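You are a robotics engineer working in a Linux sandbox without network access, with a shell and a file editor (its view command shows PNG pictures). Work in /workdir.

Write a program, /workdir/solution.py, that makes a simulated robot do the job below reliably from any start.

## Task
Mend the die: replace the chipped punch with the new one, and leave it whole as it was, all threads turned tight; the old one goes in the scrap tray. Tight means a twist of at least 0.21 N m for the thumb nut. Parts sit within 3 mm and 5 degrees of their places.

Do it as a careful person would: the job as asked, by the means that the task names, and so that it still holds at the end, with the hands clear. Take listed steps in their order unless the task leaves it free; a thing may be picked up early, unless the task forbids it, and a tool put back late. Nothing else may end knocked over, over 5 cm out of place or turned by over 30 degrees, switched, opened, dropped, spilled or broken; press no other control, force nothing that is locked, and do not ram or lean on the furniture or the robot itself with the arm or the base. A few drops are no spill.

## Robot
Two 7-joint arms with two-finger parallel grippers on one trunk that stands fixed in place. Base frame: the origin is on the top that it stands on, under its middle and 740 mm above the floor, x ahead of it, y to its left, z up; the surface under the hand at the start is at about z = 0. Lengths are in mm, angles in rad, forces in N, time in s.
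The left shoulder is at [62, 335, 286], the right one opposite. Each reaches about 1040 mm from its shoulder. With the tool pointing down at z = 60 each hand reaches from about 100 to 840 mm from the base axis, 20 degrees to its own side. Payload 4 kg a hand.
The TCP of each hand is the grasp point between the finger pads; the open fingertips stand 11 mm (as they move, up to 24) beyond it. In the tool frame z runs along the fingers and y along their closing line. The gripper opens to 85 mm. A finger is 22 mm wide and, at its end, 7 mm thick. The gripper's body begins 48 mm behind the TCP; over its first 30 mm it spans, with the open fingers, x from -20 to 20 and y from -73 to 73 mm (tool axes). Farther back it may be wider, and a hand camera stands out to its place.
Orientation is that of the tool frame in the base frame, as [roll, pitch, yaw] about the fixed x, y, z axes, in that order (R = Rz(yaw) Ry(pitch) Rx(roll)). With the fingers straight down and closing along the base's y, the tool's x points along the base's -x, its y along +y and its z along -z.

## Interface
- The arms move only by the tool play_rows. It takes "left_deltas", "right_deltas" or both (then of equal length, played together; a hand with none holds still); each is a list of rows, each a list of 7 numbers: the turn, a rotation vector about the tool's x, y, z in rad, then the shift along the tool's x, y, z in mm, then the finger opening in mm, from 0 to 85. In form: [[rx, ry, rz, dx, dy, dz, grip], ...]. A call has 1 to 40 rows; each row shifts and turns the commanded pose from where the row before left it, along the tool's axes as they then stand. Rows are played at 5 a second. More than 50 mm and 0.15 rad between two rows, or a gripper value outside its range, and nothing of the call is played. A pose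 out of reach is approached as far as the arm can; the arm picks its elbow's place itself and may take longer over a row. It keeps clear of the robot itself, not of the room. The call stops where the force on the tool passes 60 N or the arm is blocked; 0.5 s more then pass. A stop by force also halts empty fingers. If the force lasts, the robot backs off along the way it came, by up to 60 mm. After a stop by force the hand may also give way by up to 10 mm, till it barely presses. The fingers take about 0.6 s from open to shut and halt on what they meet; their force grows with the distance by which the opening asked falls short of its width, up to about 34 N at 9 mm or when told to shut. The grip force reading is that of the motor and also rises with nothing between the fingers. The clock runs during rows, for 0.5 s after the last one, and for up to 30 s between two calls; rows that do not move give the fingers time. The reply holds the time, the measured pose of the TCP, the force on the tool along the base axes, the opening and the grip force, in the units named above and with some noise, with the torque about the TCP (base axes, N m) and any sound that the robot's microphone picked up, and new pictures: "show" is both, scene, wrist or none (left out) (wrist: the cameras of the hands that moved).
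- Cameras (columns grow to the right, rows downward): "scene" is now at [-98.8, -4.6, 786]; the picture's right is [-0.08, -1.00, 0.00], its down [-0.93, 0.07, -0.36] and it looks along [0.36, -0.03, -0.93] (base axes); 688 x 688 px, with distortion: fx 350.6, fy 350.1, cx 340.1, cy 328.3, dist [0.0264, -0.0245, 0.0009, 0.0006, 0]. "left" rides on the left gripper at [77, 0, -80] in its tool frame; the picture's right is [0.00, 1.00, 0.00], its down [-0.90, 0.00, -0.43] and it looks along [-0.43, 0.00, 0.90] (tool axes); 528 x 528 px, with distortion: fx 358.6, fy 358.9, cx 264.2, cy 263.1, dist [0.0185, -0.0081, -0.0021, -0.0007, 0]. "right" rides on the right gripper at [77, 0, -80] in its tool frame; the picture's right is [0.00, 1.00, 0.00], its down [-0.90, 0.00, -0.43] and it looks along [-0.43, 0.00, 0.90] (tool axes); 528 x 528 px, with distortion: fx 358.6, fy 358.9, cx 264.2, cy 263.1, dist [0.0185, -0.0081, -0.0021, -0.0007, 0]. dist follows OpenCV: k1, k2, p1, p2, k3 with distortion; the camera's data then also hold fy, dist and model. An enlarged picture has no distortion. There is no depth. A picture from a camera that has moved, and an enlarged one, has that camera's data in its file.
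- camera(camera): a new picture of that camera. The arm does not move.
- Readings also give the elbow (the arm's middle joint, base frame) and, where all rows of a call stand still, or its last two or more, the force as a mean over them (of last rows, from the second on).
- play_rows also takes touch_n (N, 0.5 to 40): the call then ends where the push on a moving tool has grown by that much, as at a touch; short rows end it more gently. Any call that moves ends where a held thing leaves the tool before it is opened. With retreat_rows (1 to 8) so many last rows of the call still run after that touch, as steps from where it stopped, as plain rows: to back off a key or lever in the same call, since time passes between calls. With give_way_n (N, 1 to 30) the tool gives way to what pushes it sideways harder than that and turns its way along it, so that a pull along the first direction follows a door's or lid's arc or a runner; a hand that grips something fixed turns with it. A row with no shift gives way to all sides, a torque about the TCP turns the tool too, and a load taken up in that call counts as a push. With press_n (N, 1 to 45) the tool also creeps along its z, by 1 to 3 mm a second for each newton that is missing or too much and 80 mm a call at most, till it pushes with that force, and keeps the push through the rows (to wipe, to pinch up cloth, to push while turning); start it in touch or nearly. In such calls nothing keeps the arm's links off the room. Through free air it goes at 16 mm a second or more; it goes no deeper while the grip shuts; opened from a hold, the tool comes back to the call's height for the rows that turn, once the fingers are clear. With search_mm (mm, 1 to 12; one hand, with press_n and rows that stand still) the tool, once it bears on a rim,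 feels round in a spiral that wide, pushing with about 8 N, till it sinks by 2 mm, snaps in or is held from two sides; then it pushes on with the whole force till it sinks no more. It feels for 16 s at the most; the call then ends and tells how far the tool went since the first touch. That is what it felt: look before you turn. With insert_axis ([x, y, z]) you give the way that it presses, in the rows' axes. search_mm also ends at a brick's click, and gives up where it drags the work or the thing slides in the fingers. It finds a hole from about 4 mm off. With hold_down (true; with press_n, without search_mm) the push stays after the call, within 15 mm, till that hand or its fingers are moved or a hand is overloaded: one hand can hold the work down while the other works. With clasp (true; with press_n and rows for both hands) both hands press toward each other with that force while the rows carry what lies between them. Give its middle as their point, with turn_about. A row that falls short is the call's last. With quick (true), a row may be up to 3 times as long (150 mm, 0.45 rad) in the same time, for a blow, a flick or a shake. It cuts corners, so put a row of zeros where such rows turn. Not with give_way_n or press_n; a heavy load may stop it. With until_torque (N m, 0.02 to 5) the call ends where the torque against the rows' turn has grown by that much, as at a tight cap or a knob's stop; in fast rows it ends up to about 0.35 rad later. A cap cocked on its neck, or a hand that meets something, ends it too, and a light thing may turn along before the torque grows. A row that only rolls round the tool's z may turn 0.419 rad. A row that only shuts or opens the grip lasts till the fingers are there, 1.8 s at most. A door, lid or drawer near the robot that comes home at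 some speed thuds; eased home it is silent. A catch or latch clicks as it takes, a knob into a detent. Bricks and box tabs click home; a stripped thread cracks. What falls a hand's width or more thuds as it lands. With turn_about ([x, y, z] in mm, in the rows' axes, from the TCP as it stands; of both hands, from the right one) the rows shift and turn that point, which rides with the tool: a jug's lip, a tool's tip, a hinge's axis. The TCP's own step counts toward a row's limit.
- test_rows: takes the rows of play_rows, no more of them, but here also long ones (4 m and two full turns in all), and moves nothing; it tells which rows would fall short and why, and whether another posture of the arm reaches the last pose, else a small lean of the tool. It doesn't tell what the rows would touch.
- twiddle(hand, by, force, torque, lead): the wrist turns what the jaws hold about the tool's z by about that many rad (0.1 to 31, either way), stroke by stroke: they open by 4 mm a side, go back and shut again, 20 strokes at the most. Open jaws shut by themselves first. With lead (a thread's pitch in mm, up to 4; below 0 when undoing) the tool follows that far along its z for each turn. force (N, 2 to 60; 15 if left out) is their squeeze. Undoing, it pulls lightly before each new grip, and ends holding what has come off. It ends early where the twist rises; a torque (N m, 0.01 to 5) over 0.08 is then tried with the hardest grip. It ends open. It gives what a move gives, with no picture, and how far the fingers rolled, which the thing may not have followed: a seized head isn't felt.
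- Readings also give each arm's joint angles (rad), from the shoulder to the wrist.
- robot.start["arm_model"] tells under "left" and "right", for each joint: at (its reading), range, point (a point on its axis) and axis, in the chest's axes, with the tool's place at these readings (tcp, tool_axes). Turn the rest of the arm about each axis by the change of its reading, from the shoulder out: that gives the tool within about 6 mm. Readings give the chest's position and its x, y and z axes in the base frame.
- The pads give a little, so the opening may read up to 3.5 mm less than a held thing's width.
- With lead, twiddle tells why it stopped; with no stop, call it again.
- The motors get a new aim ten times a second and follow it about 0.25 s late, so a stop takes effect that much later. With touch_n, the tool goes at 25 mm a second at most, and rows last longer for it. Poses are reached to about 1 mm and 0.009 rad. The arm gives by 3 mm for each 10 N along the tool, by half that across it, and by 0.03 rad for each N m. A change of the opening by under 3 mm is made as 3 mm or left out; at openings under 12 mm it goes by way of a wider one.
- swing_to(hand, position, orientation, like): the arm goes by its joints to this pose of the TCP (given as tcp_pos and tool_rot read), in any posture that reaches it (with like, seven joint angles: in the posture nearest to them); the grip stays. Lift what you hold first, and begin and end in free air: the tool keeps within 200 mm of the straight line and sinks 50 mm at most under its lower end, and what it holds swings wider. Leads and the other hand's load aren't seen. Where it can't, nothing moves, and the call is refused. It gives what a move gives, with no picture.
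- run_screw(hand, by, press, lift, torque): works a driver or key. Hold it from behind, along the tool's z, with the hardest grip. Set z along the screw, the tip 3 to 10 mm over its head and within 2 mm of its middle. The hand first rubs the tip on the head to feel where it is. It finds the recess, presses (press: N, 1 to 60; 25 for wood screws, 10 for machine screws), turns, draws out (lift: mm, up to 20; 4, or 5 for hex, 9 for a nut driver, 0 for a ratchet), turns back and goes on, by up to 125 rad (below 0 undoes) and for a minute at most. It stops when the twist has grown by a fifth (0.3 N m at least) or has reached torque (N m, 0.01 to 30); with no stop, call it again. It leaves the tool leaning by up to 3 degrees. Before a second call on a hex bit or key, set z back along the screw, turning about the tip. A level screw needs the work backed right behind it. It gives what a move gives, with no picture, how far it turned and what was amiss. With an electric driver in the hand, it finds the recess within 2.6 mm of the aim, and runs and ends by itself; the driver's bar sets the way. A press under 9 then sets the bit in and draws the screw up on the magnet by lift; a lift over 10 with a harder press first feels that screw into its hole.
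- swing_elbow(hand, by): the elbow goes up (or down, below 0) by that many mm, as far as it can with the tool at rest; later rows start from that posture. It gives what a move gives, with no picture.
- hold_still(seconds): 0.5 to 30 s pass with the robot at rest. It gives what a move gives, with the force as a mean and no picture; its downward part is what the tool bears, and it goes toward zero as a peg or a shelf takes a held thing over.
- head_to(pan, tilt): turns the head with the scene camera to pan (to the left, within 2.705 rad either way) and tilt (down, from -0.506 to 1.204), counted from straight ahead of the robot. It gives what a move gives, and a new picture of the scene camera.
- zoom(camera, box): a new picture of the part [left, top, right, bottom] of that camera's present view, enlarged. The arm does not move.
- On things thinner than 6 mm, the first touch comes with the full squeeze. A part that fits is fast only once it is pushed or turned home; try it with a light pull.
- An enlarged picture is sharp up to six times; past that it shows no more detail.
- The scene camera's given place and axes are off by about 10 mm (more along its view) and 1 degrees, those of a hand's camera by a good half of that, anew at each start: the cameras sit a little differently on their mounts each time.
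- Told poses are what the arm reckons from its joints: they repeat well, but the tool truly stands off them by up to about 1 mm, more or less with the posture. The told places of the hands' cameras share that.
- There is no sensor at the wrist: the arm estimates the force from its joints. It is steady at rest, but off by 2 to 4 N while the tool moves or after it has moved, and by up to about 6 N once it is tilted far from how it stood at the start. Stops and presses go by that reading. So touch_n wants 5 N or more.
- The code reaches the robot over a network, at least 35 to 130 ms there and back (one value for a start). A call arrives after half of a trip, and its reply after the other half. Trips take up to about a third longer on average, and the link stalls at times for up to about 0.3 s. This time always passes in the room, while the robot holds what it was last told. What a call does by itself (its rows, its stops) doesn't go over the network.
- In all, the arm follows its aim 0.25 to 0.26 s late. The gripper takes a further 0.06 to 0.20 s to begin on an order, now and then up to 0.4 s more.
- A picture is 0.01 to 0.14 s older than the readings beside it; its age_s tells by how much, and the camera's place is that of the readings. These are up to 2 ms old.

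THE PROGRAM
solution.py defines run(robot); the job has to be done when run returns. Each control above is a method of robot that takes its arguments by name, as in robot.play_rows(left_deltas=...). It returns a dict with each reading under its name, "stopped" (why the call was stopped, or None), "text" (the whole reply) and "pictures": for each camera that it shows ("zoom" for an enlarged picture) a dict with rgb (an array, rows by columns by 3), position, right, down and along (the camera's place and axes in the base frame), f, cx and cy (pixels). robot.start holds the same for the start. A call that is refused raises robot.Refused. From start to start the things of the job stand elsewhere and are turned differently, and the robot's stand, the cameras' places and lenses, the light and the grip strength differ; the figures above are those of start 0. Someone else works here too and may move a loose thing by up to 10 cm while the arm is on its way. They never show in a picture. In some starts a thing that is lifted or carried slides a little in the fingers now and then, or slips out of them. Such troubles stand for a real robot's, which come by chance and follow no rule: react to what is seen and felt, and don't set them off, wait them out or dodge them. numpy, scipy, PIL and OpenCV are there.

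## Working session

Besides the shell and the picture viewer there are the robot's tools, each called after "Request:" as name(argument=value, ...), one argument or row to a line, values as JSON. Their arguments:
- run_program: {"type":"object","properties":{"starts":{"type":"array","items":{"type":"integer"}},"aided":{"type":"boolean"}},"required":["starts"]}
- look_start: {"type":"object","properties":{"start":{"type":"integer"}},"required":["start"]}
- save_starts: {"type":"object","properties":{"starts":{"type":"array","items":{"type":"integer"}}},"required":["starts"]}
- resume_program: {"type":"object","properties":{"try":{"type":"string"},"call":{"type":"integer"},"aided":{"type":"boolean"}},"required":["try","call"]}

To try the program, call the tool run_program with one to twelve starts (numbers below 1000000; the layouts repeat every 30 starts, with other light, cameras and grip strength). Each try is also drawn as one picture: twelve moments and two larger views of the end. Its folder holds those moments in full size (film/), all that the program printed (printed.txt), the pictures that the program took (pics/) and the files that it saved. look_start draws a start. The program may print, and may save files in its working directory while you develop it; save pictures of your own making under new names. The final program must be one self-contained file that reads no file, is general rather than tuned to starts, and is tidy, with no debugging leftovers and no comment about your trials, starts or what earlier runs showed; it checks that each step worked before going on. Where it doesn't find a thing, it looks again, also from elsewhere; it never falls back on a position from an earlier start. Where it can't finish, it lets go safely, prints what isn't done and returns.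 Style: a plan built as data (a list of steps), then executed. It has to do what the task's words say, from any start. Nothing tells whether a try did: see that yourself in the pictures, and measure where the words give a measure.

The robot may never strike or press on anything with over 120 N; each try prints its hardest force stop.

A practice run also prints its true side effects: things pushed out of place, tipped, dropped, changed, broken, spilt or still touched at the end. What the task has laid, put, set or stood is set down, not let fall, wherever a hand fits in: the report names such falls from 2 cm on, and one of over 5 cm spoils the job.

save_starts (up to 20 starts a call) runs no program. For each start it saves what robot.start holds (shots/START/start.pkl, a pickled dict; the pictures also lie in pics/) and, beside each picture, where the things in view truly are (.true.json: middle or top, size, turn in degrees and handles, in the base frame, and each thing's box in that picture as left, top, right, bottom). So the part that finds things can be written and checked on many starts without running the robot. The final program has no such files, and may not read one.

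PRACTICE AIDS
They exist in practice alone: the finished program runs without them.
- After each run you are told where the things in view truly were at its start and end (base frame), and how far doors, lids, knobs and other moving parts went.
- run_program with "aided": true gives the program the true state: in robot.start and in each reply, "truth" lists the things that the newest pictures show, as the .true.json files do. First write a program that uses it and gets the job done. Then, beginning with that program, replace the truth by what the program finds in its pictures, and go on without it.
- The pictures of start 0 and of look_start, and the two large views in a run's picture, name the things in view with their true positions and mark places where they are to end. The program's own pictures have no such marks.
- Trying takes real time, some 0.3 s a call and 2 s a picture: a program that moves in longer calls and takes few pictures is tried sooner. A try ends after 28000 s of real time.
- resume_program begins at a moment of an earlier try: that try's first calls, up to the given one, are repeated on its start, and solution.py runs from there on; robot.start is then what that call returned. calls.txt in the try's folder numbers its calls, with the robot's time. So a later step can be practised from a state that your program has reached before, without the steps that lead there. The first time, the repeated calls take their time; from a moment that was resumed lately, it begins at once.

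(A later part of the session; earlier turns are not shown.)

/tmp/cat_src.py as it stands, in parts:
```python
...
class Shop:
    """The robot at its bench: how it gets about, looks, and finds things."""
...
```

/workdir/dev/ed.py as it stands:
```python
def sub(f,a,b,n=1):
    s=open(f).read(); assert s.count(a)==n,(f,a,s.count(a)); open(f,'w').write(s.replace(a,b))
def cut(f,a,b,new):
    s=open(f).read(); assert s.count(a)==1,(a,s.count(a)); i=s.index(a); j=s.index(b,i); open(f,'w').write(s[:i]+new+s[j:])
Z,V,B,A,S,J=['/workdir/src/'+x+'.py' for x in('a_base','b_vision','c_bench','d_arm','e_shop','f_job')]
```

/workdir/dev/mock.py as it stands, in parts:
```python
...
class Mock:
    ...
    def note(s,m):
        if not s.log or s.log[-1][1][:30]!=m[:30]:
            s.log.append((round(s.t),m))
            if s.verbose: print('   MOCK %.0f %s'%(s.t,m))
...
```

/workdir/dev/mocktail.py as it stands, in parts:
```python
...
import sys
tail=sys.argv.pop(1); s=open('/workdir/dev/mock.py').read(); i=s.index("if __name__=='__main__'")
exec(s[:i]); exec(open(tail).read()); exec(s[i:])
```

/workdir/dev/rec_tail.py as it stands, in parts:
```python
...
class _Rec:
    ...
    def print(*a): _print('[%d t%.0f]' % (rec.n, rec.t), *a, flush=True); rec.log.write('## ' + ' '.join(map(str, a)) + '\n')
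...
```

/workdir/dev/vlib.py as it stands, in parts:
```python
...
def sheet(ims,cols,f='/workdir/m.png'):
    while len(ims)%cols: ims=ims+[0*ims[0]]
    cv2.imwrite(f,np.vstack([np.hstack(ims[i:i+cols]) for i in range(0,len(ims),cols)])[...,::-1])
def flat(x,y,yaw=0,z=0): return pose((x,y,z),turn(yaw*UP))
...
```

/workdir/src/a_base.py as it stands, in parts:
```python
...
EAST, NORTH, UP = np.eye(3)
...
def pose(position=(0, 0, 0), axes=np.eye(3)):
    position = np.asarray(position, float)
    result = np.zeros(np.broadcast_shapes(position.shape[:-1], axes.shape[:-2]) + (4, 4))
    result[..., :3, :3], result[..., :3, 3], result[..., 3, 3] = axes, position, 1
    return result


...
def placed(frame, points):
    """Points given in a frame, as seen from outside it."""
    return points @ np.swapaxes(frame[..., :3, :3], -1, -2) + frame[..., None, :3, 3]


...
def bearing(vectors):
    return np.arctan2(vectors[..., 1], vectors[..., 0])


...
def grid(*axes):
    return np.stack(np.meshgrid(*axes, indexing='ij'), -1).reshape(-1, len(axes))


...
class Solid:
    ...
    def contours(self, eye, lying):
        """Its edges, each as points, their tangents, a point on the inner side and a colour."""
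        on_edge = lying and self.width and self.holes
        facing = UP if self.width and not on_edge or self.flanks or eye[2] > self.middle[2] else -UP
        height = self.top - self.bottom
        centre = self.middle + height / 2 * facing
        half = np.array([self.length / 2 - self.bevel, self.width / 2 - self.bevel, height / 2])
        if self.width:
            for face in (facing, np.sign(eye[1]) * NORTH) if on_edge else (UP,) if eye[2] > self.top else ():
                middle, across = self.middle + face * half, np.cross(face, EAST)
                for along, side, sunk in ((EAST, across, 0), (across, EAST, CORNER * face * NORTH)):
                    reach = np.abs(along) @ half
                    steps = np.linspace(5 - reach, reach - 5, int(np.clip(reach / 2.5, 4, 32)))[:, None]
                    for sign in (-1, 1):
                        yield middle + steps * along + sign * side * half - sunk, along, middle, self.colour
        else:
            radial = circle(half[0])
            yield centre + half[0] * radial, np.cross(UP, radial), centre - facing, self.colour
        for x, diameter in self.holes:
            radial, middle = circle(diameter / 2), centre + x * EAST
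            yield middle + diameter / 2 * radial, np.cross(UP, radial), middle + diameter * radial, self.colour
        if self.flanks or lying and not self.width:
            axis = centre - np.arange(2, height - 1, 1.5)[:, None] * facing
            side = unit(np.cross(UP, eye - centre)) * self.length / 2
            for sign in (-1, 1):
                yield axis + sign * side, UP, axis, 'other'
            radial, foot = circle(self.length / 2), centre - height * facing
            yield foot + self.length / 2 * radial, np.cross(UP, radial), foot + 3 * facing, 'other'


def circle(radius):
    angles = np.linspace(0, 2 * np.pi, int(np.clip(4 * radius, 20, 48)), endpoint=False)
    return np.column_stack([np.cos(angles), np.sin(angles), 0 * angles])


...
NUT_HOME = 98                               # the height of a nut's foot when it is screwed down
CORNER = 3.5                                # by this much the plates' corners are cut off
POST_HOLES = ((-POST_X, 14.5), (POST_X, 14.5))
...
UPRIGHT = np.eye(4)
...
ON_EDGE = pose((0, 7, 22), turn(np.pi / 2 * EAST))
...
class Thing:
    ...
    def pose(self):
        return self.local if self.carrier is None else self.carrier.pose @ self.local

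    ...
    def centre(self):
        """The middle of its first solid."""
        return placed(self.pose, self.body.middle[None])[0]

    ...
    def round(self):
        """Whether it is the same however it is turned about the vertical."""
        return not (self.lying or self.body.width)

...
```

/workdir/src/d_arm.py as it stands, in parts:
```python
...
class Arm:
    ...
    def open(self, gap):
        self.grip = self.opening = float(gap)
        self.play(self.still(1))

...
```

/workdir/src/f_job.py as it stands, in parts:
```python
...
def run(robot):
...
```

```bash
cd /workdir; wc dev/mock.py; cat dev/mock.py | cut -c1-260; cat dev/all.sh
```

```text
  283  1256 20153 dev/mock.py
exec(open('/workdir/dev/vlib.py').read())
import copy
LAY=pickle.load(open('/workdir/dev/layouts.pkl','rb'))
PAINT={'die':[((60,70,105),(35,45,80)),((40,50,60),(30,40,50)),((150,150,150),(70,90,80))]+[((110,110,110),(60,65,60))]*2+[((120,120,120),(90,100,90))]*2+[((175,175,175),(90,95,90))]*2,
 'backing plate':[((15,90,170),(10,60,110))],'shank plate':[((25,25,35),(15,45,40)),((150,150,150),(70,80,70))],
 'first nut':[((170,130,10),(70,80,10))]*2,'second nut':[((170,130,10),(70,80,10))]*2,
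 'new punch':[((190,140,10),(70,80,10))]*3,'chipped punch':[((190,15,15),(130,8,8))]*3,
 'scrap tray':[None,None,((160,8,18),(120,8,14))]+[((190,12,22),(130,8,14))]*4,'rack':[((230,225,210),(140,140,130)),((170,170,170),(100,100,100))],
 'leaflet':[((190,185,175),(120,120,110)),None]}
class Refused(Exception): pass
class Mock:
    Refused=Refused
    def __init__(s,seed,trouble=0,verbose=False):
        s.rng=r=np.random.default_rng(seed); st=start_of(seed); T=truth_of(seed); L=LAY[seed%30]; s.t=0; s.log=[]; s.calls=Counter(); s.trouble=trouble; s.verbose=verbose
        s.chain={h:Chain(st['arm_model'][h],st['chest position']) for h in('left','right')}
        s.q={h:np.array(st[h+'_joint angles']) for h in s.chain}; s.cmd={h:s.chain[h].forward(s.q[h])[0] for h in s.chain}; s.told=dict(s.cmd)
        s.gap={h:85. for h in s.chain}; s.held={h:None for h in s.chain}; s.tq={h:0 for h in s.chain}; s.terr={h:r.normal(0,.4,3) for h in s.chain}
        s.pic={c:{k:v for k,v in p.items() if k not in('dist','fy')} for c,p in st['pictures'].items()}
        s.mount={h:inv(pose(st[h+'_tcp_pos'],Rotation.from_euler('xyz',st[h+'_tool_rot']).as_matrix()))@camera_pose(s.pic[h]) for h in s.chain}
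        s.cerr={c:pose(r.normal(0,1,3)*np.array([5,5,9])*k,turn(r.normal(0,.01,3)*k)) for c,k in(('scene',1),('left',.55),('right',.55))}
        a=1.2; s.scene=pose((-98,0,786),np.column_stack([[0,-1,0],[-np.sin(a),0,-np.cos(a)],[np.cos(a),0,-np.sin(a)]]))
        s.b=b=Bench([c.points[0]*(1,1,0) for c in s.chain.values()])
        def at(n): t=T[n]; return flat(*t.get('centre',t.get('top'))[:2],np.radians(t['yaw']))
        b.die.pose=at('die base'); b.tray.pose=at('scrap tray'); off=pose((b.die.pose-L['die'])[:3,3])
        b.new_punch.pose=at('punch') if 'punch' in T else flat(200,-400)
        if T.get('punch',{}).get('tilt',0)>10: b.new_punch.pose=flat(-14,156,np.radians(160))@PUNCH_LYING
        b.rack.pose=off@L['rack']; b.leaflet.pose=off@L['leaflet']; b.top=Thing('mat',(Solid(*L['top'][:2],-400,400),),off@L['top'][2])
        b.walls=[Thing('wall',(Solid(600,3000,-500,2000,x=310),),off@w) for w in L['walls']]
        for t in b.things: t.found=True
        for t in b.fixtures: t.doubt=0
        s.h={n:0. for n in b.nuts}; s.wound={n:.3 for n in b.nuts}; s.moved=False; s.slipat=r.integers(150,900) if trouble&6 else -1; s.carry=0
        s.start=dict(st); s.start.update(s.reply())
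    def note(s,m):
        if not s.log or s.log[-1][1][:30]!=m[:30]:
            s.log.append((round(s.t),m))
            if s.verbose: print('   MOCK %.0f %s'%(s.t,m))
    def true(s,h,T=None): return pose(s.terr[h])@(s.told[h] if T is None else T)
    def reply(s,stopped=None,text=''):
        r=dict(t=s.t,stopped=stopped,text=text,pictures={})
        for h in s.chain:
            T=s.told[h]; r[h+'_tcp_pos']=T[:3,3].round(1); r[h+'_tool_rot']=Rotation.from_matrix(T[:3,:3]).as_euler('xyz').round(3)
            r[h+'_finger_gap']=s.gap[h]; r[h+'_joint angles']=s.q[h].round(3); r[h+'_ft_torque']=[0,0,s.tq[h]+s.rng.normal(0,.01)]; r[h+'_contact_force']=[0,0,0]; r[h+'_grip_force']=0
        if 'pictures' in getattr(s,'_keep',{}): pass
        return r if s.t else {k:v for k,v in r.items() if k!='pictures'}
    def ik(s,h,q,T,n=3):
        c=s.chain[h]
        for _ in range(n): q=np.clip(c.toward(q,T)[0],*c.limits.T)
        return q,c.toward(q,T)[1]
    def hits(s,h,q,T):
        b=s.b; hand=hand_balls(s.gap[h]); p=s.held[h]
        links=s.chain[h].balls(q,np.zeros((0,4)))[3:]; B=np.vstack([links,balls_at(s.true(h,T),hand)])
        out=[('bench',(B[:,2]-B[:,3]).min())]+[(t.name,(t.distance(B[:,:3])-B[:,3]).min()) for t in b.things+b.fixtures+b.walls if t is not p]
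        o='left' if h=='right' else 'right'; O=s.chain[o].balls(s.q[o],hand_balls(s.gap[o]))
        out.append(('other arm',(norm(B[:,None,:3]-O[:,:3],axis=-1)-B[:,3:]-O[:,3]).min()))
        return min(out,key=lambda e:e[1])
    def floor(s,p,P):
        b=s.b; D=inv(b.die.pose)@P
        if abs(D[0,3])<80 and abs(D[1,3])<48 and P[2,2]>.9:
            pts=np.array([[-52,0,0],[52,0,0.]]) if p.body.width else np.zeros((1,3))
            e=min(norm((placed(D,pts)-placed(p.seat@spun(k),pts))[:,:2],axis=-1).max() for k in(0,np.pi))
            if p.body.width: return p.seat[2,3] if e<1 or(e<3 and D[2,3]<92) else 93 if e<3 else 115
            if p in b.nuts: return p.seat[2,3] if e<.9 or(e<3 and D[2,3]<114) else 115
            return 40 if e<2.5 or(e<4 and D[2,3]<68) else 70
        Y=inv(b.tray.pose)@P
        low=0 if P[2,2]>.9 else 15 if P[2,2]<-.9 else 2.5 if p.body.flanks else 14.7
        return low+(4 if abs(Y[0,3])<60 and abs(Y[1,3])<45 else 0)
    def threaded(s,p): return p in s.h and p.carrier is s.b.die
    def test_rows(s,**k):
        s.calls['test']+=1; s.t+=.1; (key,rows),=k.items(); h=key[:-7]; T=s.cmd[h]; q=s.q[h]; assert 0<len(rows)<=40
        for i,r in enumerate(rows):
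            n=int(max(norm(r[:3])/.2,norm(r[3:6])/50))+1
            for j in range(1,n+1):
                q,e=s.ik(h,q,T@pose(np.array(r[3:6])*j/n,turn(np.array(r[:3])*j/n)),2)
                if e>.005: return s.reply(text='would fall short: row %d'%i)
            T=T@pose(r[3:6],turn(r[:3]))
        return s.reply(text='every row is in reach')
    def release(s,h,slip=False):
        p=s.held[h]; s.held[h]=None; s.tq[h]=0; b=s.b
        if s.threaded(p): return
        if getattr(s,'pinched',None) and not slip:
            P=p.pose.copy(); P[2,3]=s.pinched[0]; p.carrier=None; p.local=P; p.hand_over(s.pinched[1]); s.pinched=None; return
        s.pinched=None
        P=p.pose.copy(); z=s.floor(p,P); fall=P[2,3]-z
        if fall>12 and not slip: s.note('FALL %s %.0f'%(p.name,fall))
        yaw=heading(P)-np.pi/2
        if slip:
            for _ in range(300):
                post=p.postures[s.rng.choice([0,0,1,2,2])] if p in b.nuts else p.postures[-1]
                k=.2 if p.body.width else 1
                Q=flat(*(P[:2,3]+s.rng.normal(0,40*k+_/3,2)),yaw+s.rng.normal(0,3*k))@post; B=balls_at(Q,p.balls())
                if min((t.distance(B[:,:3])-B[:,3]).min() for t in b.things+b.fixtures+b.walls if t is not p)>1 and b.top.distance(B[:,:3]).max()<0: break
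            if s.trouble&8:
                d=turn(s.rng.uniform(0,6.3)*UP)@EAST; gap=s.rng.choice([.3,.3,4,10]); Q0=Q
                for _ in range(4000):
                    Q2=pose(d*.5)@Q; B=balls_at(Q2,p.balls())*(1,1,1,1.1 if p.body.flanks else 1)
                    if b.top.distance(B[:,:3]).max()>-30 or norm((Q2-Q0)[:2,3])>200: Q=Q0; d=turn(s.rng.uniform(0,6.3)*UP)@EAST; continue
                    if min((t.distance(B[:,:3])-B[:,3]).min() for t in b.things+b.fixtures+b.walls if t is not p)<gap: break
                    Q=Q2
                s.note('beside %s'%min((t for t in b.things+b.fixtures+b.walls if t is not p),key=lambda t:t.distance(B[:,:3]).min()).name)
            P=Q; z=0; s.note('lands %s z%.1f at %s'%(p.name,P[2,2],P[:2,3].round()))
        elif p in b.nuts and P[2,2]<.9:
            c=placed(P,np.array([[0,0,7.5]]))[0]; z=0
            P=flat(*c[:2],yaw)@NUT_OVER if P[2,2]<-.7 else flat(*c[:2],bearing(P[:3,2]))@NUT_ON_RIM
        elif P[2,2]>.997 and not(slip and p.body.flanks) or not p.body.flanks or z>20: P=flat(*P[:2,3],yaw,z)
        else:
            s.note('lies %s'%p.name); P=flat(*P[:2,3],bearing(P[:3,2]) if not slip else s.rng.uniform(0,6),4*(z>3))@pose((22,0,0))@PUNCH_LYING
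        p.carrier=None; p.local=P
        if z>20:
            p.hand_over(b.die)
            if abs(z-p.seat[2,3])<.1: p.local=pose(p.seat[:3,3]+np.r_[s.rng.normal(0,.3,2),0]*(p not in s.h),spun(np.pi*(abs(wrapped(heading(p.local)-np.pi/2))>1.5 and p.body.width>0))[:3,:3])
            else: s.note('MISPLACED %s'%p.name)
            if p in s.h: s.h[p]=THREAD; s.wound[p]=0
        elif z>3 and z<7: p.hand_over(b.tray)
    def fingers(s,h,g):
        p=s.held[h]
        if p and g>s.gap[h]: s.release(h)
        elif p: return
        if g<s.gap[h]:
            for p in s.b.things[4:]:
                c=placed(inv(s.true(h))@p.pose,p.handle.middle[None])[0]
                if abs(c[0])<14 and abs(c[1])<(s.gap[h]-p.girth)/2+.5 and 2<c[2]<fingertip(p.girth)+2 and g<p.girth:
                    s.held[h]=p; s.gap[h]=p.girth
                    if abs(c[1])>1.5 or abs(c[0])>2 and p.carrier is s.b.die and s.told[h][2,2]<-.99: s.note('OFFGRIP %s %s'%(p.name,c))
                    if not s.threaded(p):
                        me=s; 
                        class C: known=True; pose=property(lambda _:me.true(h))
                        p.hand_over(C()); p.local=pose((0,-c[1],0))@p.local
                    return
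            for p in s.b.things[4:] if g==0 else ():
                B=balls_at(inv(s.true(h))@p.pose,p.balls()); B=B[(np.abs(B[:,0])<10)&(B[:,2]<24)&(B[:,2]>-10)&(np.abs(B[:,1])<s.gap[h]/2)]
                if len(B) and p.carrier is not s.b.die:
                    lo,hi=(B[:,1]-B[:,3]).min(),(B[:,1]+B[:,3]).max(); s.held[h]=p; s.gap[h]=hi-lo; s.pinched=(p.pose[2,3],p.carrier); s.note('pinch %s %.0f'%(p.name,hi-lo)); me=s
                    class C: known=True; pose=property(lambda _:me.true(h))
                    p.hand_over(C()); p.local=pose((0,-(lo+hi)/2,0))@p.local
                    return
        s.gap[h]=g
    def play_rows(s,touch_n=None,until_torque=None,**k):
        s.calls['play']+=1; (key,rows),=k.items(); h=key[:-7]; b=s.b; stopped=None; s.t+=.6
        if not 0<len(rows)<=40: raise Refused('rows')
        for r in rows:
            if norm(r[3:6])>50 or norm(r[:3])>(.419 if norm(r[:2])==0 and norm(r[3:6])==0 else .15 if norm(r[:2])>0 else .21): raise AssertionError('long row %s'%r)
        for r in rows:
            r=np.array(r,float); s.t+=max(.2,norm(r[3:6])/25*bool(touch_n))
            if abs(r[6]-s.gap[h])>1 and not(s.held[h] and r[6]<s.gap[h]): s.t+=.6; s.fingers(h,r[6])
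            if not r[:6].any(): continue
            n=int(norm(r[3:6])/.7)+1 if touch_n else 1; T0=s.cmd[h]
            for j in range(1,n+1):
                T=T0@pose(r[3:6]*j/n,turn(r[:3]*j/n)); p=s.held[h]
                q,e=s.ik(h,s.q[h],T,2 if n>1 else 3)
                if e>.005: s.note('SHORT %s %.3f'%(h,e)); stopped='blocked'; break
                if p and s.threaded(p):
                    if s.h[p]>=THREAD-1e-6 and abs(r[2])<1e-2 and T[2,3]>s.told[h][2,3]+.2:
                        me=s
                        class C: known=True; pose=property(lambda _:me.true(h))
                        p.hand_over(C())
                    elif touch_n and T[2,3]>s.told[h][2,3]: stopped='touch'; break
                    else:
                        a=r[2]/n
                        if s.h[p]<=0 and(a>0 or s.wound[p]>0): s.wound[p]=np.clip(s.wound[p]+3*a,0,.45+.1*(s.b.die.pose[0,3]%2)); s.tq[h]=s.wound[p]*(a>0)
                        else: s.h[p]=np.clip(s.h[p]-a*LEAD,0,THREAD)
                        p.local=pose((*p.seat[:2,3],98+s.h[p]))
                        if until_torque and s.tq[h]>until_torque: stopped='torque'
                elif p:
                    P=s.true(h,T)@p.local; z=s.floor(p,P)
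                    if P[2,3]<z-.3 and P[2,3]<p.pose[2,3]-1e-3:
                        if not touch_n: s.note('RAM %s %.0f %.0f'%(p.name,P[2,3],z))
                        elif z>p.seat[2,3]+1 and z>20: s.note('blocked %s'%p.name)
                        stopped='touch'; break
                    stopped=s.carrying(h,p,P,not touch_n)
                if j==n or touch_n:
                    name,d=s.hits(h,q,T)
                    if d<-.3 and touch_n and d<s.hits(h,s.q[h],s.told[h])[1]: s.note('touch %s'%name); stopped='touch'; break
                    if d<-1: s.note('HIT %s %s %.0f'%(h,name,d))
                s.q[h],s.told[h],s.cmd[h]=q,T,T
                if stopped: break
            if stopped: s.cmd[h]=s.told[h]; break
            s.mover(h)
        return s.reply(stopped)
    def swing_to(s,hand,position,orientation,like):
        s.calls['swing']+=1; h=hand; b=s.b; G=pose(position,Rotation.from_euler('xyz',orientation).as_matrix())
        q1,e=s.ik(h,np.array(like)+s.rng.normal(0,.03)*np.array([1,0,1,0,0,0,0]),G,6)
        if e>.003: raise Refused('no posture')
        q0=s.q[h]; n=int(np.abs(q1-q0).max()/.04)+1; s.t+=.5+np.abs(q1-q0).max()/.33
        for j in range(1,n+1):
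            q=q0+(q1-q0)*j/n; T=s.chain[h].forward(q)[0]; p=s.held[h]; stopped=None
            if p: stopped=s.carrying(h,p,s.true(h,T)@p.local,j%3==0)
            name,d=s.hits(h,q,T)
            if d<-1: s.note('HIT %s %s %.0f'%(h,name,d))
            s.q[h],s.told[h],s.cmd[h]=q,T,T
            if stopped: return s.reply(stopped)
            s.mover(h)
        return s.reply()
    def carrying(s,h,p,P,free):
        b=s.b; z=s.floor(p,P); B=balls_at(P,p.balls())
        if z<20 or P[2,3]>118:
            for t in b.things+b.fixtures+b.walls:
                if t is not p and (t.distance(B[:,:3])-B[:,3]).min()<-3: s.note('LOADHIT %s %s'%(p.name,t.name))
        if p.pose[2,3]>125 and free:
            s.carry+=1
            if s.carry*8>=s.slipat>0 and z<20: s.slipat=s.carry*8+s.rng.integers(150,700) if s.trouble&4 else -1; s.note('slip out %s'%p.name); s.release(h,True); s.gap[h]=0; return 'the held thing left'
            elif s.trouble&2 and s.rng.random()<.03: s.note('slide %s'%p.name); c=pose(placed(inv(s.true(h)),p.centre[None])[0]); p.local=nudge(c,np.array([s.rng.normal(0,1.5),0,abs(s.rng.normal(0,1.5)),0,s.rng.normal(0,.04),0]))@p.local
    def mover(s,h):
        b=s.b
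        if s.trouble&1 and not s.moved:
            t=[b.new_punch,b.tray,b.die][int(s.b.top.pose[0,3])%3]
            if norm((s.told[h][:3,3]-t.centre)[:2])<150 and 180<s.told[h][2,3]<300:
                s.moved=True; P=t.pose
                for _ in range(200):
                    t.pose=flat(*s.rng.uniform(-70,70,2))@P@spun(s.rng.normal(0,.2))
                    pts=placed(t.pose,grid(*(np.linspace(-.5,.5,5)*k for k in(t.body.length,t.breadth)),[10]))
                    if b.top.distance(pts).max()<-5 and min(o.distance(pts).min() for o in b.besides(*b.group(t),b.old_punch))>25: break
                else: t.pose=P
                s.note('moved %s %s'%(t.name,(t.pose-P)[:2,3]))
    def hold_still(s,seconds): s.t+=seconds; return s.reply()
    def head_to(s,pan,tilt):
        s.t+=2; r=s.reply(); r['pictures']={'scene':s.picture('scene',None)}; return r
    def zoom(s,camera,box):
        s.calls['zoom']+=1; s.t+=.15; r=s.reply(); r['pictures']={'zoom':s.picture(camera,box)}; return r
    def picture(s,c,box):
        p=s.pic[c]; N=len(p['rgb']); told=s.scene if c=='scene' else s.told[c]@s.mount[c]
        C=(told if c=='scene' else s.true(c)@s.mount[c])@s.cerr[c]
        out=dict(position=told[:3,3],right=told[:3,0],down=told[:3,1],along=told[:3,2],f=p['f'],cx=p['cx'],cy=p['cy'],rgb=p['rgb'])
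        if box is None: return out
        assert 0<=box[0]<box[2]<=N and 0<=box[1]<box[3]<=N,box
        k=N/(box[2]-box[0]); f=p['f']*k; cx=(p['cx']+.5-box[0])*k-.5; cy=(p['cy']+.5-box[1])*k-.5
        u,v=np.meshgrid((np.arange(N,dtype=np.float32)-cx)/f,(np.arange(N,dtype=np.float32)-cy)/f)
        D=(np.dstack([u,v,np.ones_like(u)])@C[:3,:3].T).astype(np.float32); E=C[:3,3]; b=s.b
        Z=np.where(D[...,2]<-1e-3,-E[2]/np.minimum(D[...,2],-1e-3),1e5).astype(np.float32)
        F=inv(b.top.pose); d=D@F[:2,:3].T.astype(np.float32); e=placed(F,E[None])[0]
        d=np.maximum(np.abs(e[0]+Z*d[...,0])-b.top.body.length/2,np.abs(e[1]+Z*d[...,1])-b.top.body.width/2)
        im=np.array([(25,130,95),(200,200,195),(10,50,12)],np.uint8)[(d>0)*1+(d>20)]
        for w in b.walls:
            n=w.pose[:3,0]; t=((w.pose[:3,3]-E)@n+10)/np.maximum(D@n.astype(np.float32),1e-6); m=t<Z; Z[m]=t[m]; im[m]=(170,168,160)
        Ci=inv(C)
        def window(P):
            L=placed(Ci,P)
            if L[:,2].max()<5: return None
            if L[:,2].min()<5: return slice(0,N),slice(0,N)
            px=L[:,:2]/L[:,2:]*f+[cx,cy]; lo=np.clip(px.min(0)-1,0,N).astype(int); hi=np.clip(px.max(0)+2,0,N).astype(int)
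            return None if (hi<=lo).any() else(slice(lo[1],hi[1]),slice(lo[0],hi[0]))
        for t in b.things+b.fixtures:
            P=t.pose; Pi=inv(P)
            for i,so in enumerate(t.solids):
                col=PAINT[t.name][i] if t.name in PAINT else((60,60,75),(50,50,65)) if t.name!='column' else((170,170,170),(150,150,150))
                if col is None: continue
                if t.lying and t.body.colour=='gold': col=(col[0],(130,105,12))
                half=np.array([so.length,so.width or so.length,so.top-so.bottom])/2; mid=np.array([so.x,so.y,(so.top+so.bottom)/2])
                W=window(placed(P,mid+grid(*[[-1,1]]*3)*half))
                if W is None: continue
                o=(placed(Pi,E[None])[0]-mid).astype(np.float32); dd=D[W]@Pi[:3,:3].T.astype(np.float32)+1e-9; dx,dy,dz=dd[...,0],dd[...,1],dd[...,2]
                za,zb=(-half[2]-o[2])/dz,(half[2]-o[2])/dz; z0,z1=np.minimum(za,zb),np.maximum(za,zb)
                if so.width:
                    xa,xb,ya,yb=(-half[0]-o[0])/dx,(half[0]-o[0])/dx,(-half[1]-o[1])/dy,(half[1]-o[1])/dy
                    t0=np.maximum(np.minimum(xa,xb),np.minimum(ya,yb)); t1=np.minimum(np.maximum(xa,xb),np.maximum(ya,yb))
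                else:
                    A=dx*dx+dy*dy; B=(o[0]*dx+o[1]*dy)/A; Q=B*B-(o[0]**2+o[1]**2-half[0]**2)/A; R=np.sqrt(np.maximum(Q,0)); t0,t1=-B-R,np.where(Q>0,-B+R,-1e9)
                tt=np.maximum(t0,z0); m=(tt<np.minimum(t1,z1))&(tt>1)&(tt<Z[W]); x,y=o[0]+tt*dx,o[1]+tt*dy
                top=m&(z0>=t0)&((dz<0)|(t in b.nuts))&((np.abs(x)<half[0]-so.bevel)&(np.abs(y)<half[1]-so.bevel) if so.width else np.hypot(x,y)<half[0]-so.bevel)
                Z[W][m]=tt[m]; im[W][m]=col[1]; im[W][top]=col[0]
                for hx,hd in so.holes: im[W][top&(np.hypot(x-hx,y)<hd/2)]=(60,60,55) if t.name=='shank plate' else(25,25,20)
        for h in s.chain:
            for x in np.vstack([s.chain[h].balls(s.q[h],np.zeros((0,4)))*[1,1,1,.85],balls_at(s.true(h),hand_balls(s.gap[h]))*[1,1,1,.95]]):
                L=placed(Ci,x[None,:3])[0]
                if L[2]>x[3]+5:
                    W=window(x[:3]+grid(*[[-1,1]]*3)*x[3]*.8) if L[2]>1.5*x[3]+6 else None
                    if W is None: continue
                    dd=D[W]; A=(dd*dd).sum(-1); B=dd@(x[:3]-E).astype(np.float32)/A; Q=B*B-(L@L-x[3]**2)/A; tt=B-np.sqrt(np.maximum(Q,0)); m=(Q>0)&(tt<Z[W]); Z[W][m]=tt[m]; im[W][m]=(12,12,12) if x[3]<35 else(180,180,180)
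        out.update(f=f,cx=cx,cy=cy,rgb=im); s.last=im; return out
    def verdict(s):
        b=s.b; bad=[p.name for p in b.plates+[b.new_punch] if p.carrier is not b.die or norm((p.local-p.seat)[:3,3])>2 or(p.body.width and p.local[0,0]<0)]
        bad+=[n.name for n in b.nuts if n.carrier is not b.die or s.h[n]>0 or s.wound[n]<.21]+['old']*(b.old_punch.carrier is not b.tray)
        return bad
if __name__=='__main__':
    import io,contextlib,traceback
    verbose='-v' in sys.argv; tr=int(next((a[2:] for a in sys.argv if a.startswith('-t')),0))
    for seed in [int(a) for a in sys.argv[1:] if a[0]!='-']:
        m=Mock(seed,tr,verbose); t0=time.time(); buf=io.StringIO()
        try:
            with contextlib.redirect_stdout(sys.stdout if verbose else buf): run(m)
        except Exception: print(traceback.format_exc()[-1500:])
        mis=[l.strip() for l in buf.getvalue().splitlines() if l.startswith('  ')]
        print(seed,'BAD' if m.verdict() else 'ok',m.verdict()[:2],'t %.0f real %.0f'%(m.t,time.time()-t0),dict(m.calls),[x for x in m.log if x[1][:4] not in('slip','slid','bloc')][:12],list(Counter(mis).items())[:9],flush=True)
        if verbose: sheet([m.last],1)
#!/bin/bash
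# usage: all.sh OUT flags seeds...
export OMP_NUM_THREADS=1 OPENBLAS_NUM_THREADS=1; cd /workdir; out=$1; fl=$2; shift 2
printf '%s\n' "$@" | xargs -P2 -I{} timeout 330 python3 dev/mock.py {} $fl > $out 2>&1
```

```bash
cd /workdir; cat > /tmp/e4.py <<'E'
exec(open('/workdir/dev/ed.py').read())
M='/workdir/dev/mock.py'
sub(M,"'chipped punch':[((190,15,15),(130,8,8))]*3,","'chipped punch':[((190,15,15),(130,8,8))]+[((60,38,22),(55,35,20))]*2,")
sub(M,"        low=0 if P[2,2]>.9 else","        if p.body.width: return P[2,3]-placed(P,grid([-68,68],[-22,22],[0,p.body.top]))[:,2].min()-1e-3\n        low=0 if P[2,2]>.9 else")
sub(M,"if p in b.nuts else p.postures[-1]\n","if p in b.nuts else p.postures[-1 if p.body.flanks or s.rng.random()<.6 else 0]\n")
sub(M,"        elif p in b.nuts and P[2,2]<.9:","""        elif p.body.width and abs(P[2,2])<.9:
            z=0; c=p.centre; s.note('%s released at %.2f'%(p.name,P[2,2])); P=flat(*c[:2],bearing(P[:3,0]))@(UPRIGHT if abs(P[2,2])>.4 else ON_EDGE) if P[2,1]>0 else flat(*c[:2],bearing(-P[:3,0]))@(UPRIGHT if abs(P[2,2])>.4 else ON_EDGE)
        elif p in b.nuts and P[2,2]<.9:""")
sub(M,"                if t.lying and t.body.colour=='gold'","                if t.lying and t in b.plates and i==0: col=(col[0],tuple(int(1.3*x) for x in col[0]))\n                if t.lying and t.body.colour=='gold'")
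sub(M,"top=m&(z0>=t0)&((dz<0)|(t in b.nuts))","top=m&(z0>=t0)&((dz<0)|(t in b.nuts)|(t in b.plates))")
E
python3 /tmp/e4.py; sed -i 's/timeout 330/timeout 560/' dev/all.sh; dev/all.sh /tmp/m1.txt -t4 301 302 303 304; cut -c1-900 /tmp/m1.txt; cat /tmp/h1.txt
```

```text
301 ok [] t 1187 real 137 {'zoom': 139, 'swing': 70, 'test': 60, 'play': 439} [(380, 'lands first nut z1.0 at [ 302. -258.]')] [('the left arm was stopped: the held thing left', 1)]
302 BAD ['shank plate', 'backing plate'] t 989 real 227 {'zoom': 179, 'swing': 170, 'test': 79, 'play': 286} [(571, 'lands backing plate z0.0 at [ -46. -219.]')] [('the left arm was stopped: the held thing left', 1), ('the backing plate is not where it was', 4), ('the fingers did not close on the backing plate', 1), ('the backing plate has moved', 1), ('no hold brings the backing plate there', 14)]
303 BAD ['shank plate', 'backing plate'] t 778 real 225 {'zoom': 117, 'swing': 83, 'test': 58, 'play': 228} [(634, 'lands backing plate z0.0 at [237. -35.]'), (724, 'backing plate released at -0.58'), (725, 'HIT left backing plate -4'), (776, 'lands backing plate z0.0 at [258. -61.]')] [('the left arm was stopped: the held thing left', 1), ('the backing plate is not where it was', 1), ('the backing plate has moved', 2), ('the right arm was stopped: the held thing left', 1), ('the right arm finds no way there', 18)]
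304 BAD ['shank plate', 'backing plate'] t 1127 real 287 {'zoom': 198, 'swing': 166, 'test': 93, 'play': 314} [(655, 'lands backing plate z0.0 at [268. 236.]')] [('the right arm was stopped: the held thing left', 1), ('the backing plate has moved', 9), ('the backing plate is not where it was', 2), ('the backing plate does not go down', 7), ('the backing plate cannot be put there as it is held', 3)]
runs/028_start260 108
runs/028_start266 350
runs/028_start263 129
runs/028_start267 135
```

```bash
cd /workdir; export OMP_NUM_THREADS=1 OPENBLAS_NUM_THREADS=1; cat > dev/mdbg.py <<'E'
"""mdbg.py SEED -tN part : mock with a log of the belief on one part after each locate"""
import sys
_a=sys.argv[1:]; __name__='x'; exec(open('/workdir/dev/mock.py').read())
seed,tr,nm=int(_a[0]),int(_a[1][2:]),_a[2]; mk=Mock(seed,tr,True); ims=[]; LIM=int(_a[3]) if len(_a)>3 else 14
_loc=Shop.locate
def loc(s,arm,thing,colour=None):
    try: _loc(s,arm,thing,colour)
    finally:
        if thing.name==nm and any('lands '+nm in x[1] for x in mk.log):
            T=mk.b[nm]; print('     loc',sys._getframe(1).f_code.co_name,thing.known,thing.centre.round(1),thing.pose[:3,2],'askew' if thing.askew else '','| true',T.centre.round(1),T.pose[:3,2]); ims.append(cv2.resize(mk.last,(250,250)))
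            if len(ims)>=LIM: sheet(ims,7,'/workdir/m%d.png'%(seed%10)); sys.exit()
Shop.locate=loc
run(mk); sheet(ims,7,'/workdir/m%d.png'%(seed%10))
E
(timeout 400 python3 dev/mdbg.py 302 -t4 'backing plate' > /tmp/a.txt 2>&1 &  timeout 400 python3 dev/mdbg.py 304 -t4 'backing plate' > /tmp/b.txt 2>&1; wait); for f in a b; do sed -n '/lands/,$p' /tmp/$f.txt | cut -c1-200 | head -30; done
```

```text
   MOCK 571 lands backing plate z0.0 at [ -46. -219.]
  the left arm was stopped: the held thing left
     loc inspect True [ -37.2 -217.7   22. ] [1.  0.1 0. ]  | true [ -37.3 -218.    22. ] [1.   0.09 0.  ]
put the chipped punch in the scrap tray
put in the new punch
put back the backing plate
     loc inspect True [ -37.2 -217.7   22. ] [1.  0.1 0. ]  | true [ -37.3 -218.    22. ] [1.   0.09 0.  ]
     loc hover False [ -37.2 -217.6   22. ] [1.  0.1 0. ]  | true [ -37.3 -218.    22. ] [1.   0.09 0.  ]
  the backing plate is not where it was
     loc inspect True [ -37.2 -217.8   22. ] [1.  0.1 0. ]  | true [ -37.3 -218.    22. ] [1.   0.09 0.  ]
     loc inspect True [ -37.2 -217.7   22. ] [1.  0.1 0. ]  | true [ -37.3 -218.    22. ] [1.   0.09 0.  ]
     loc hover False [ -37.2 -217.8   22. ] [1.  0.1 0. ]  | true [ -37.3 -218.    22. ] [1.   0.09 0.  ]
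  the backing plate is not where it was
     loc inspect True [ -37.2 -217.7   22. ] [-1.  -0.1 -0. ]  | true [ -37.3 -218.    22. ] [1.   0.09 0.  ]
     loc inspect True [ -37.2 -217.7   22. ] [-1.  -0.1 -0. ]  | true [ -37.3 -218.    22. ] [1.   0.09 0.  ]
     loc hover True [ -37.9 -209.8   22. ] [-1.  -0.1 -0. ]  | true [ -37.3 -218.    22. ] [1.   0.09 0.  ]
     loc straddle True [ -38.8 -203.3   22. ] [-1.  -0.1 -0. ]  | true [ -37.3 -218.    22. ] [1.   0.09 0.  ]
  the fingers did not close on the backing plate
     loc inspect True [ -37.2 -217.7   22. ] [1.  0.1 0. ]  | true [ -37.3 -218.    22. ] [1.   0.09 0.  ]
     loc inspect True [ -37.2 -217.8   22. ] [1.  0.1 0. ]  | true [ -37.3 -218.    22. ] [1.   0.09 0.  ]
     loc hover False [ -37.2 -217.8   22. ] [1.  0.1 0. ]  | true [ -37.3 -218.    22. ] [1.   0.09 0.  ]
  the backing plate is not where it was
     loc inspect True [ -37.2 -217.7   22. ] [-1.  -0.1 -0. ]  | true [ -37.3 -218.    22. ] [1.   0.09 0.  ]
   MOCK 655 lands backing plate z0.0 at [268. 236.]
  the right arm was stopped: the held thing left
     loc inspect True [262.  242.9  22. ] [ 0.71 -0.71  0.  ]  | true [261.9 242.6  22. ] [-0.7   0.71  0.  ]
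     loc inspect True [262.  242.9  22. ] [ 0.71 -0.71  0.  ]  | true [261.9 242.6  22. ] [-0.7   0.71  0.  ]
     loc hover True [267.9 248.6  22. ] [ 0.7  -0.71 -0.  ]  | true [261.9 242.6  22. ] [-0.7   0.71  0.  ]
     loc straddle True [270.6 252.9  24.7] [-0.7   0.71  0.04]  | true [261.9 242.6  22. ] [-0.7   0.71  0.  ]
  the backing plate has moved
     loc hover True [263.1 244.9  24.7] [-0.7   0.71  0.04]  | true [261.9 242.6  22. ] [-0.7   0.71  0.  ]
     loc straddle True [263.9 245.4  21.8] [ 0.71 -0.71 -0.02]  | true [261.9 242.6  22. ] [-0.7   0.71  0.  ]
  the backing plate has moved
     loc inspect True [262.1 242.9  22. ] [ 0.71 -0.71  0.  ]  | true [261.9 242.6  22. ] [-0.7   0.71  0.  ]
     loc inspect True [262.  242.9  22. ] [ 0.71 -0.71  0.  ]  | true [261.9 242.6  22. ] [-0.7   0.71  0.  ]
     loc hover False [262.  242.9  22. ] [ 0.71 -0.71  0.  ]  | true [261.9 242.6  22. ] [-0.7   0.71  0.  ]
  the backing plate is not where it was
     loc inspect True [262.1 242.9  22. ] [ 0.7  -0.71  0.  ]  | true [261.9 242.6  22. ] [-0.7   0.71  0.  ]
     loc inspect True [262.  242.8  22. ] [ 0.71 -0.71  0.  ]  | true [261.9 242.6  22. ] [-0.7   0.71  0.  ]
     loc hover True [266.4 247.2  24.6] [ 0.7  -0.71 -0.  ]  | true [261.9 242.6  22. ] [-0.7   0.71  0.  ]
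     loc straddle True [272.1 253.1  22. ] [-0.7   0.71  0.  ]  | true [261.9 242.6  22. ] [-0.7   0.71  0.  ]
  the backing plate has moved
     loc hover True [262.  243.1  22. ] [ 0.7  -0.71 -0.  ]  | true [261.9 242.6  22. ] [-0.7   0.71  0.  ]
```

```bash
cd /workdir; export OMP_NUM_THREADS=1 OPENBLAS_NUM_THREADS=1; cat > /tmp/e5.py <<'E'
exec(open('/workdir/dev/ed.py').read())
cut(Z,"                for along, side, sunk in","        else:\n            radial = circle(half[0])",'''                spans = half - CORNER * EAST * abs(face[1])
                for along, side in ((EAST, across), (across, EAST)):
                    reach = np.abs(along) @ spans
                    steps = np.linspace(-1, 1, int(np.clip(reach / 2.5, 6, 32)))[:, None] * max(reach - 5, .7 * reach)
                    for sign in (-1, 1):
                        yield middle + steps * along + sign * side * spans, along, middle, self.colour
''')
M='/workdir/dev/mock.py'
sub(M,"                for hx,hd in so.holes:","                if t.lying and t in b.plates and i==0: im[W][m&~top&(np.abs(x)>64.5)]=tuple(int(.6*x) for x in col[0])\n                for hx,hd in so.holes:")
E
python3 /tmp/e5.py; (timeout 400 python3 dev/mdbg.py 302 -t4 'backing plate' > /tmp/a.txt 2>&1 &  timeout 400 python3 dev/mdbg.py 304 -t4 'backing plate' > /tmp/b.txt 2>&1; wait); for f in a b; do sed -n '/lands/,$p' /tmp/$f.txt | cut -c1-200 | head -22; done;  python3 dev/t25.py '264:shank plate:262,281,284' '274:backing plate:495,520,523' '263:backing plate:520,544,552'
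```

```text
   MOCK 571 lands backing plate z0.0 at [ -46. -219.]
  the left arm was stopped: the held thing left
     loc inspect True [ -37.2 -217.7   22. ] [1.  0.1 0. ]  | true [ -37.3 -218.    22. ] [1.   0.09 0.  ]
put the chipped punch in the scrap tray
put in the new punch
put back the backing plate
     loc inspect True [ -37.2 -217.7   22. ] [1.  0.1 0. ]  | true [ -37.3 -218.    22. ] [1.   0.09 0.  ]
     loc hover True [ -37.  -217.5   22. ] [1.  0.1 0. ]  | true [ -37.3 -218.    22. ] [1.   0.09 0.  ]
     loc straddle True [ -36.9 -217.9   22. ] [1.  0.1 0. ]  | true [ -37.3 -218.    22. ] [1.   0.09 0.  ]
   MOCK 694 pinch backing plate 22
     loc put True [246.7 -36.7  22. ] [ 1.   -0.01 -0.  ]  | true [246.2 -40.4  22. ] [ 1.   -0.01  0.  ]
     loc hover True [246.4 -40.   22. ] [ 1.   -0.01 -0.  ]  | true [246.2 -40.4  22. ] [ 1.   -0.01  0.  ]
     loc straddle True [246.4 -40.1  22. ] [ 1.   -0.01 -0.  ]  | true [246.2 -40.4  22. ] [ 1.   -0.01  0.  ]
   MOCK 764 backing plate released at 0.58
   MOCK 764 HIT left backing plate -4
     loc put True [232.9 -40.    9. ] [-0. -0.  1.]  | true [233.7 -40.3   9. ] [0. 0. 1.]
  the backing plate has moved
     loc hover True [233.7 -40.    9. ] [-0. -0.  1.]  | true [233.7 -40.3   9. ] [0. 0. 1.]
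     loc straddle True [233.6 -39.9   9. ] [-0. -0.  1.]  | true [233.7 -40.3   9. ] [0. 0. 1.]
   MOCK 796 slip out backing plate
   MOCK 796 lands backing plate z1.0 at [241. -42.]
  the left arm was stopped: the held thing left
   MOCK 655 lands backing plate z0.0 at [268. 236.]
  the right arm was stopped: the held thing left
     loc inspect True [261.9 242.8  22. ] [ 0.7  -0.71  0.  ]  | true [261.9 242.6  22. ] [-0.7   0.71  0.  ]
     loc inspect True [261.9 242.7  22. ] [ 0.7  -0.71  0.  ]  | true [261.9 242.6  22. ] [-0.7   0.71  0.  ]
     loc hover True [262.1 242.9  22. ] [ 0.71 -0.71  0.  ]  | true [261.9 242.6  22. ] [-0.7   0.71  0.  ]
     loc straddle True [262.1 243.   22. ] [ 0.7  -0.71  0.  ]  | true [261.9 242.6  22. ] [-0.7   0.71  0.  ]
   MOCK 675 pinch backing plate 22
     loc put True [514.6 -82.9  22. ] [-0.86 -0.51  0.  ]  | true [514.4 -82.8  22. ] [0.86 0.51 0.  ]
     loc hover True [514.6 -82.5  22. ] [-0.86 -0.51 -0.  ]  | true [514.4 -82.8  22. ] [0.86 0.51 0.  ]
     loc straddle True [514.6 -82.5  22. ] [-0.86 -0.51 -0.  ]  | true [514.4 -82.8  22. ] [0.86 0.51 0.  ]
   MOCK 766 backing plate released at -0.58
   MOCK 767 HIT left backing plate -4
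     loc put True [255.1 415.5   9. ] [-0.  0.  1.]  | true [254.4 416.1   9. ] [0. 0. 1.]
  the backing plate has moved
     loc hover True [254.8 416.3   9. ] [-0.  0.  1.]  | true [254.4 416.1   9. ] [0. 0. 1.]
     loc straddle True [254.6 416.5   9. ] [-0.  0.  1.]  | true [254.4 416.1   9. ] [0. 0. 1.]
   MOCK 818 blocked backing plate
     loc put True [249.8 140.6  78.2] [-0.  0.  1.]  | true [250.  141.3  79. ] [0. 0. 1.]
put back the shank plate
   MOCK 893 slip out shank plate
   MOCK 893 lands shank plate z0.0 at [339.  20.]
  the left arm was stopped: the held thing left
264 262 l 0.89 [ 227. -169.   22.] tilt 90   | true [241.0, -170.0, 22.0] 90 n=1 3.4s
264 281 l 0.71 [ 228. -168.   22.] tilt 90   | true [241.0, -170.0, 22.0] 90 n=3 37.2s
264 284 l 0.83 [ 226. -168.   19.] tilt 89   | true [241.0, -170.0, 22.0] 90 n=2 10.6s
274 495 r 1.00 [266. 273.  22.] tilt 90   | true [265.0, 272.0, 22.0] 90 n=1 2.6s
274 520 r 0.86 [266. 273.  22.] tilt 90   | true [265.0, 272.0, 22.0] 90 n=1 2.1s
274 523 r 0.82 [265. 274.  22.] tilt 90   | true [265.0, 272.0, 22.0] 90 n=1 2.3s
263 520 l 0.85 [  99. -149.  114.] tilt 11 askew  | true [98.0, -149.0, 113.0] 12 n=2 23.4s
263 544 l 0.70 [  98. -149.  114.] tilt 12 askew  | true [98.0, -149.0, 113.0] 12 n=2 30.8s
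263 552 l none 29.8s [[98.0, -149.0, 113.0]]
```

View /workdir/m.png

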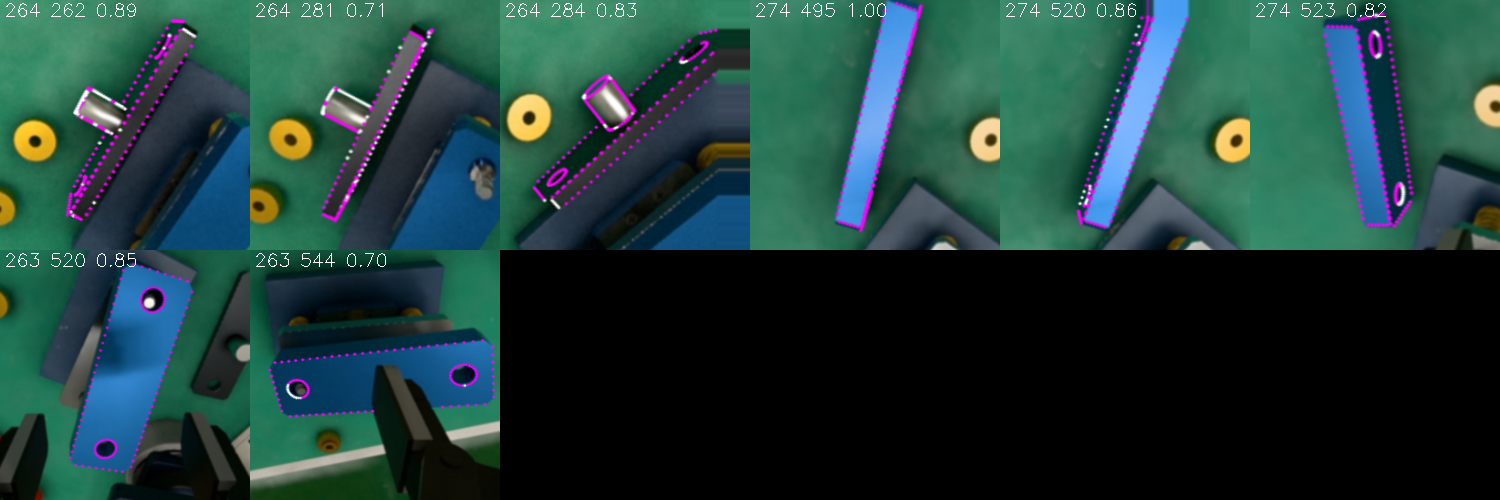

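```bash
cd /workdir; export OMP_NUM_THREADS=1 OPENBLAS_NUM_THREADS=1; sed -i 's/^CORNER = 3.5  /CORNER = 4    /' src/a_base.py; python3 -m cProfile -s cumtime dev/t25.py '264:shank plate:281' '263:backing plate:552' '265:first nut:214' 2>&1 | grep -v "^$" | head -24 | cut -c1-150
```

```text
264 281 l 0.80 [ 228. -170.   24.] tilt 88   | true [241.0, -170.0, 22.0] 90 n=2 14.1s
263 552 l none 37.7s [[98.0, -149.0, 113.0]]
265 214 l none 39.5s [[192.0, -193.0, 105.0], [200.0, -120.0, 105.0]]
         32361304 function calls (32299443 primitive calls) in 92.021 seconds
   Ordered by: cumulative time
   ncalls  tottime  percall  cumtime  percall filename:lineno(function)
    381/1    0.006    0.000   92.030   92.030 {built-in method builtins.exec}
        1    0.008    0.008   92.030   92.030 t25.py:1(<module>)
        3    0.013    0.004   91.298   30.433 cat_src.py:906(candidates)
      153    0.007    0.000   84.271    0.551 cat_src.py:891(weigh)
      258    0.006    0.000   82.578    0.320 cat_src.py:846(match)
      366    0.031    0.000   80.995    0.221 cat_src.py:682(fit)
      447   10.753    0.024   39.631    0.089 cat_src.py:579(contrast)
      366    0.065    0.000   39.300    0.107 cat_src.py:612(search)
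      108    0.004    0.000   37.043    0.343 cat_src.py:715(fit_either_way)
     1098    0.959    0.001   30.482    0.028 cat_src.py:627(settle)
     8500    0.921    0.000   30.084    0.004 cat_src.py:540(sees)
   112962    0.882    0.000   27.903    0.000 cat_src.py:339(hides)
     6382    0.095    0.000   23.932    0.004 cat_src.py:576(seen_in)
   323477    8.860    0.000   22.512    0.000 cat_src.py:160(crosses)
    15171    2.732    0.000   22.362    0.001 cat_src.py:530(lookup)
    21106    9.272    0.000   16.038    0.001 cat_src.py:523(project)
   324394   12.953    0.000   13.583    0.000 cat_src.py:71(placed)
  2304113   12.835    0.000   12.835    0.000 {method 'reduce' of 'numpy.ufunc' objects}
```

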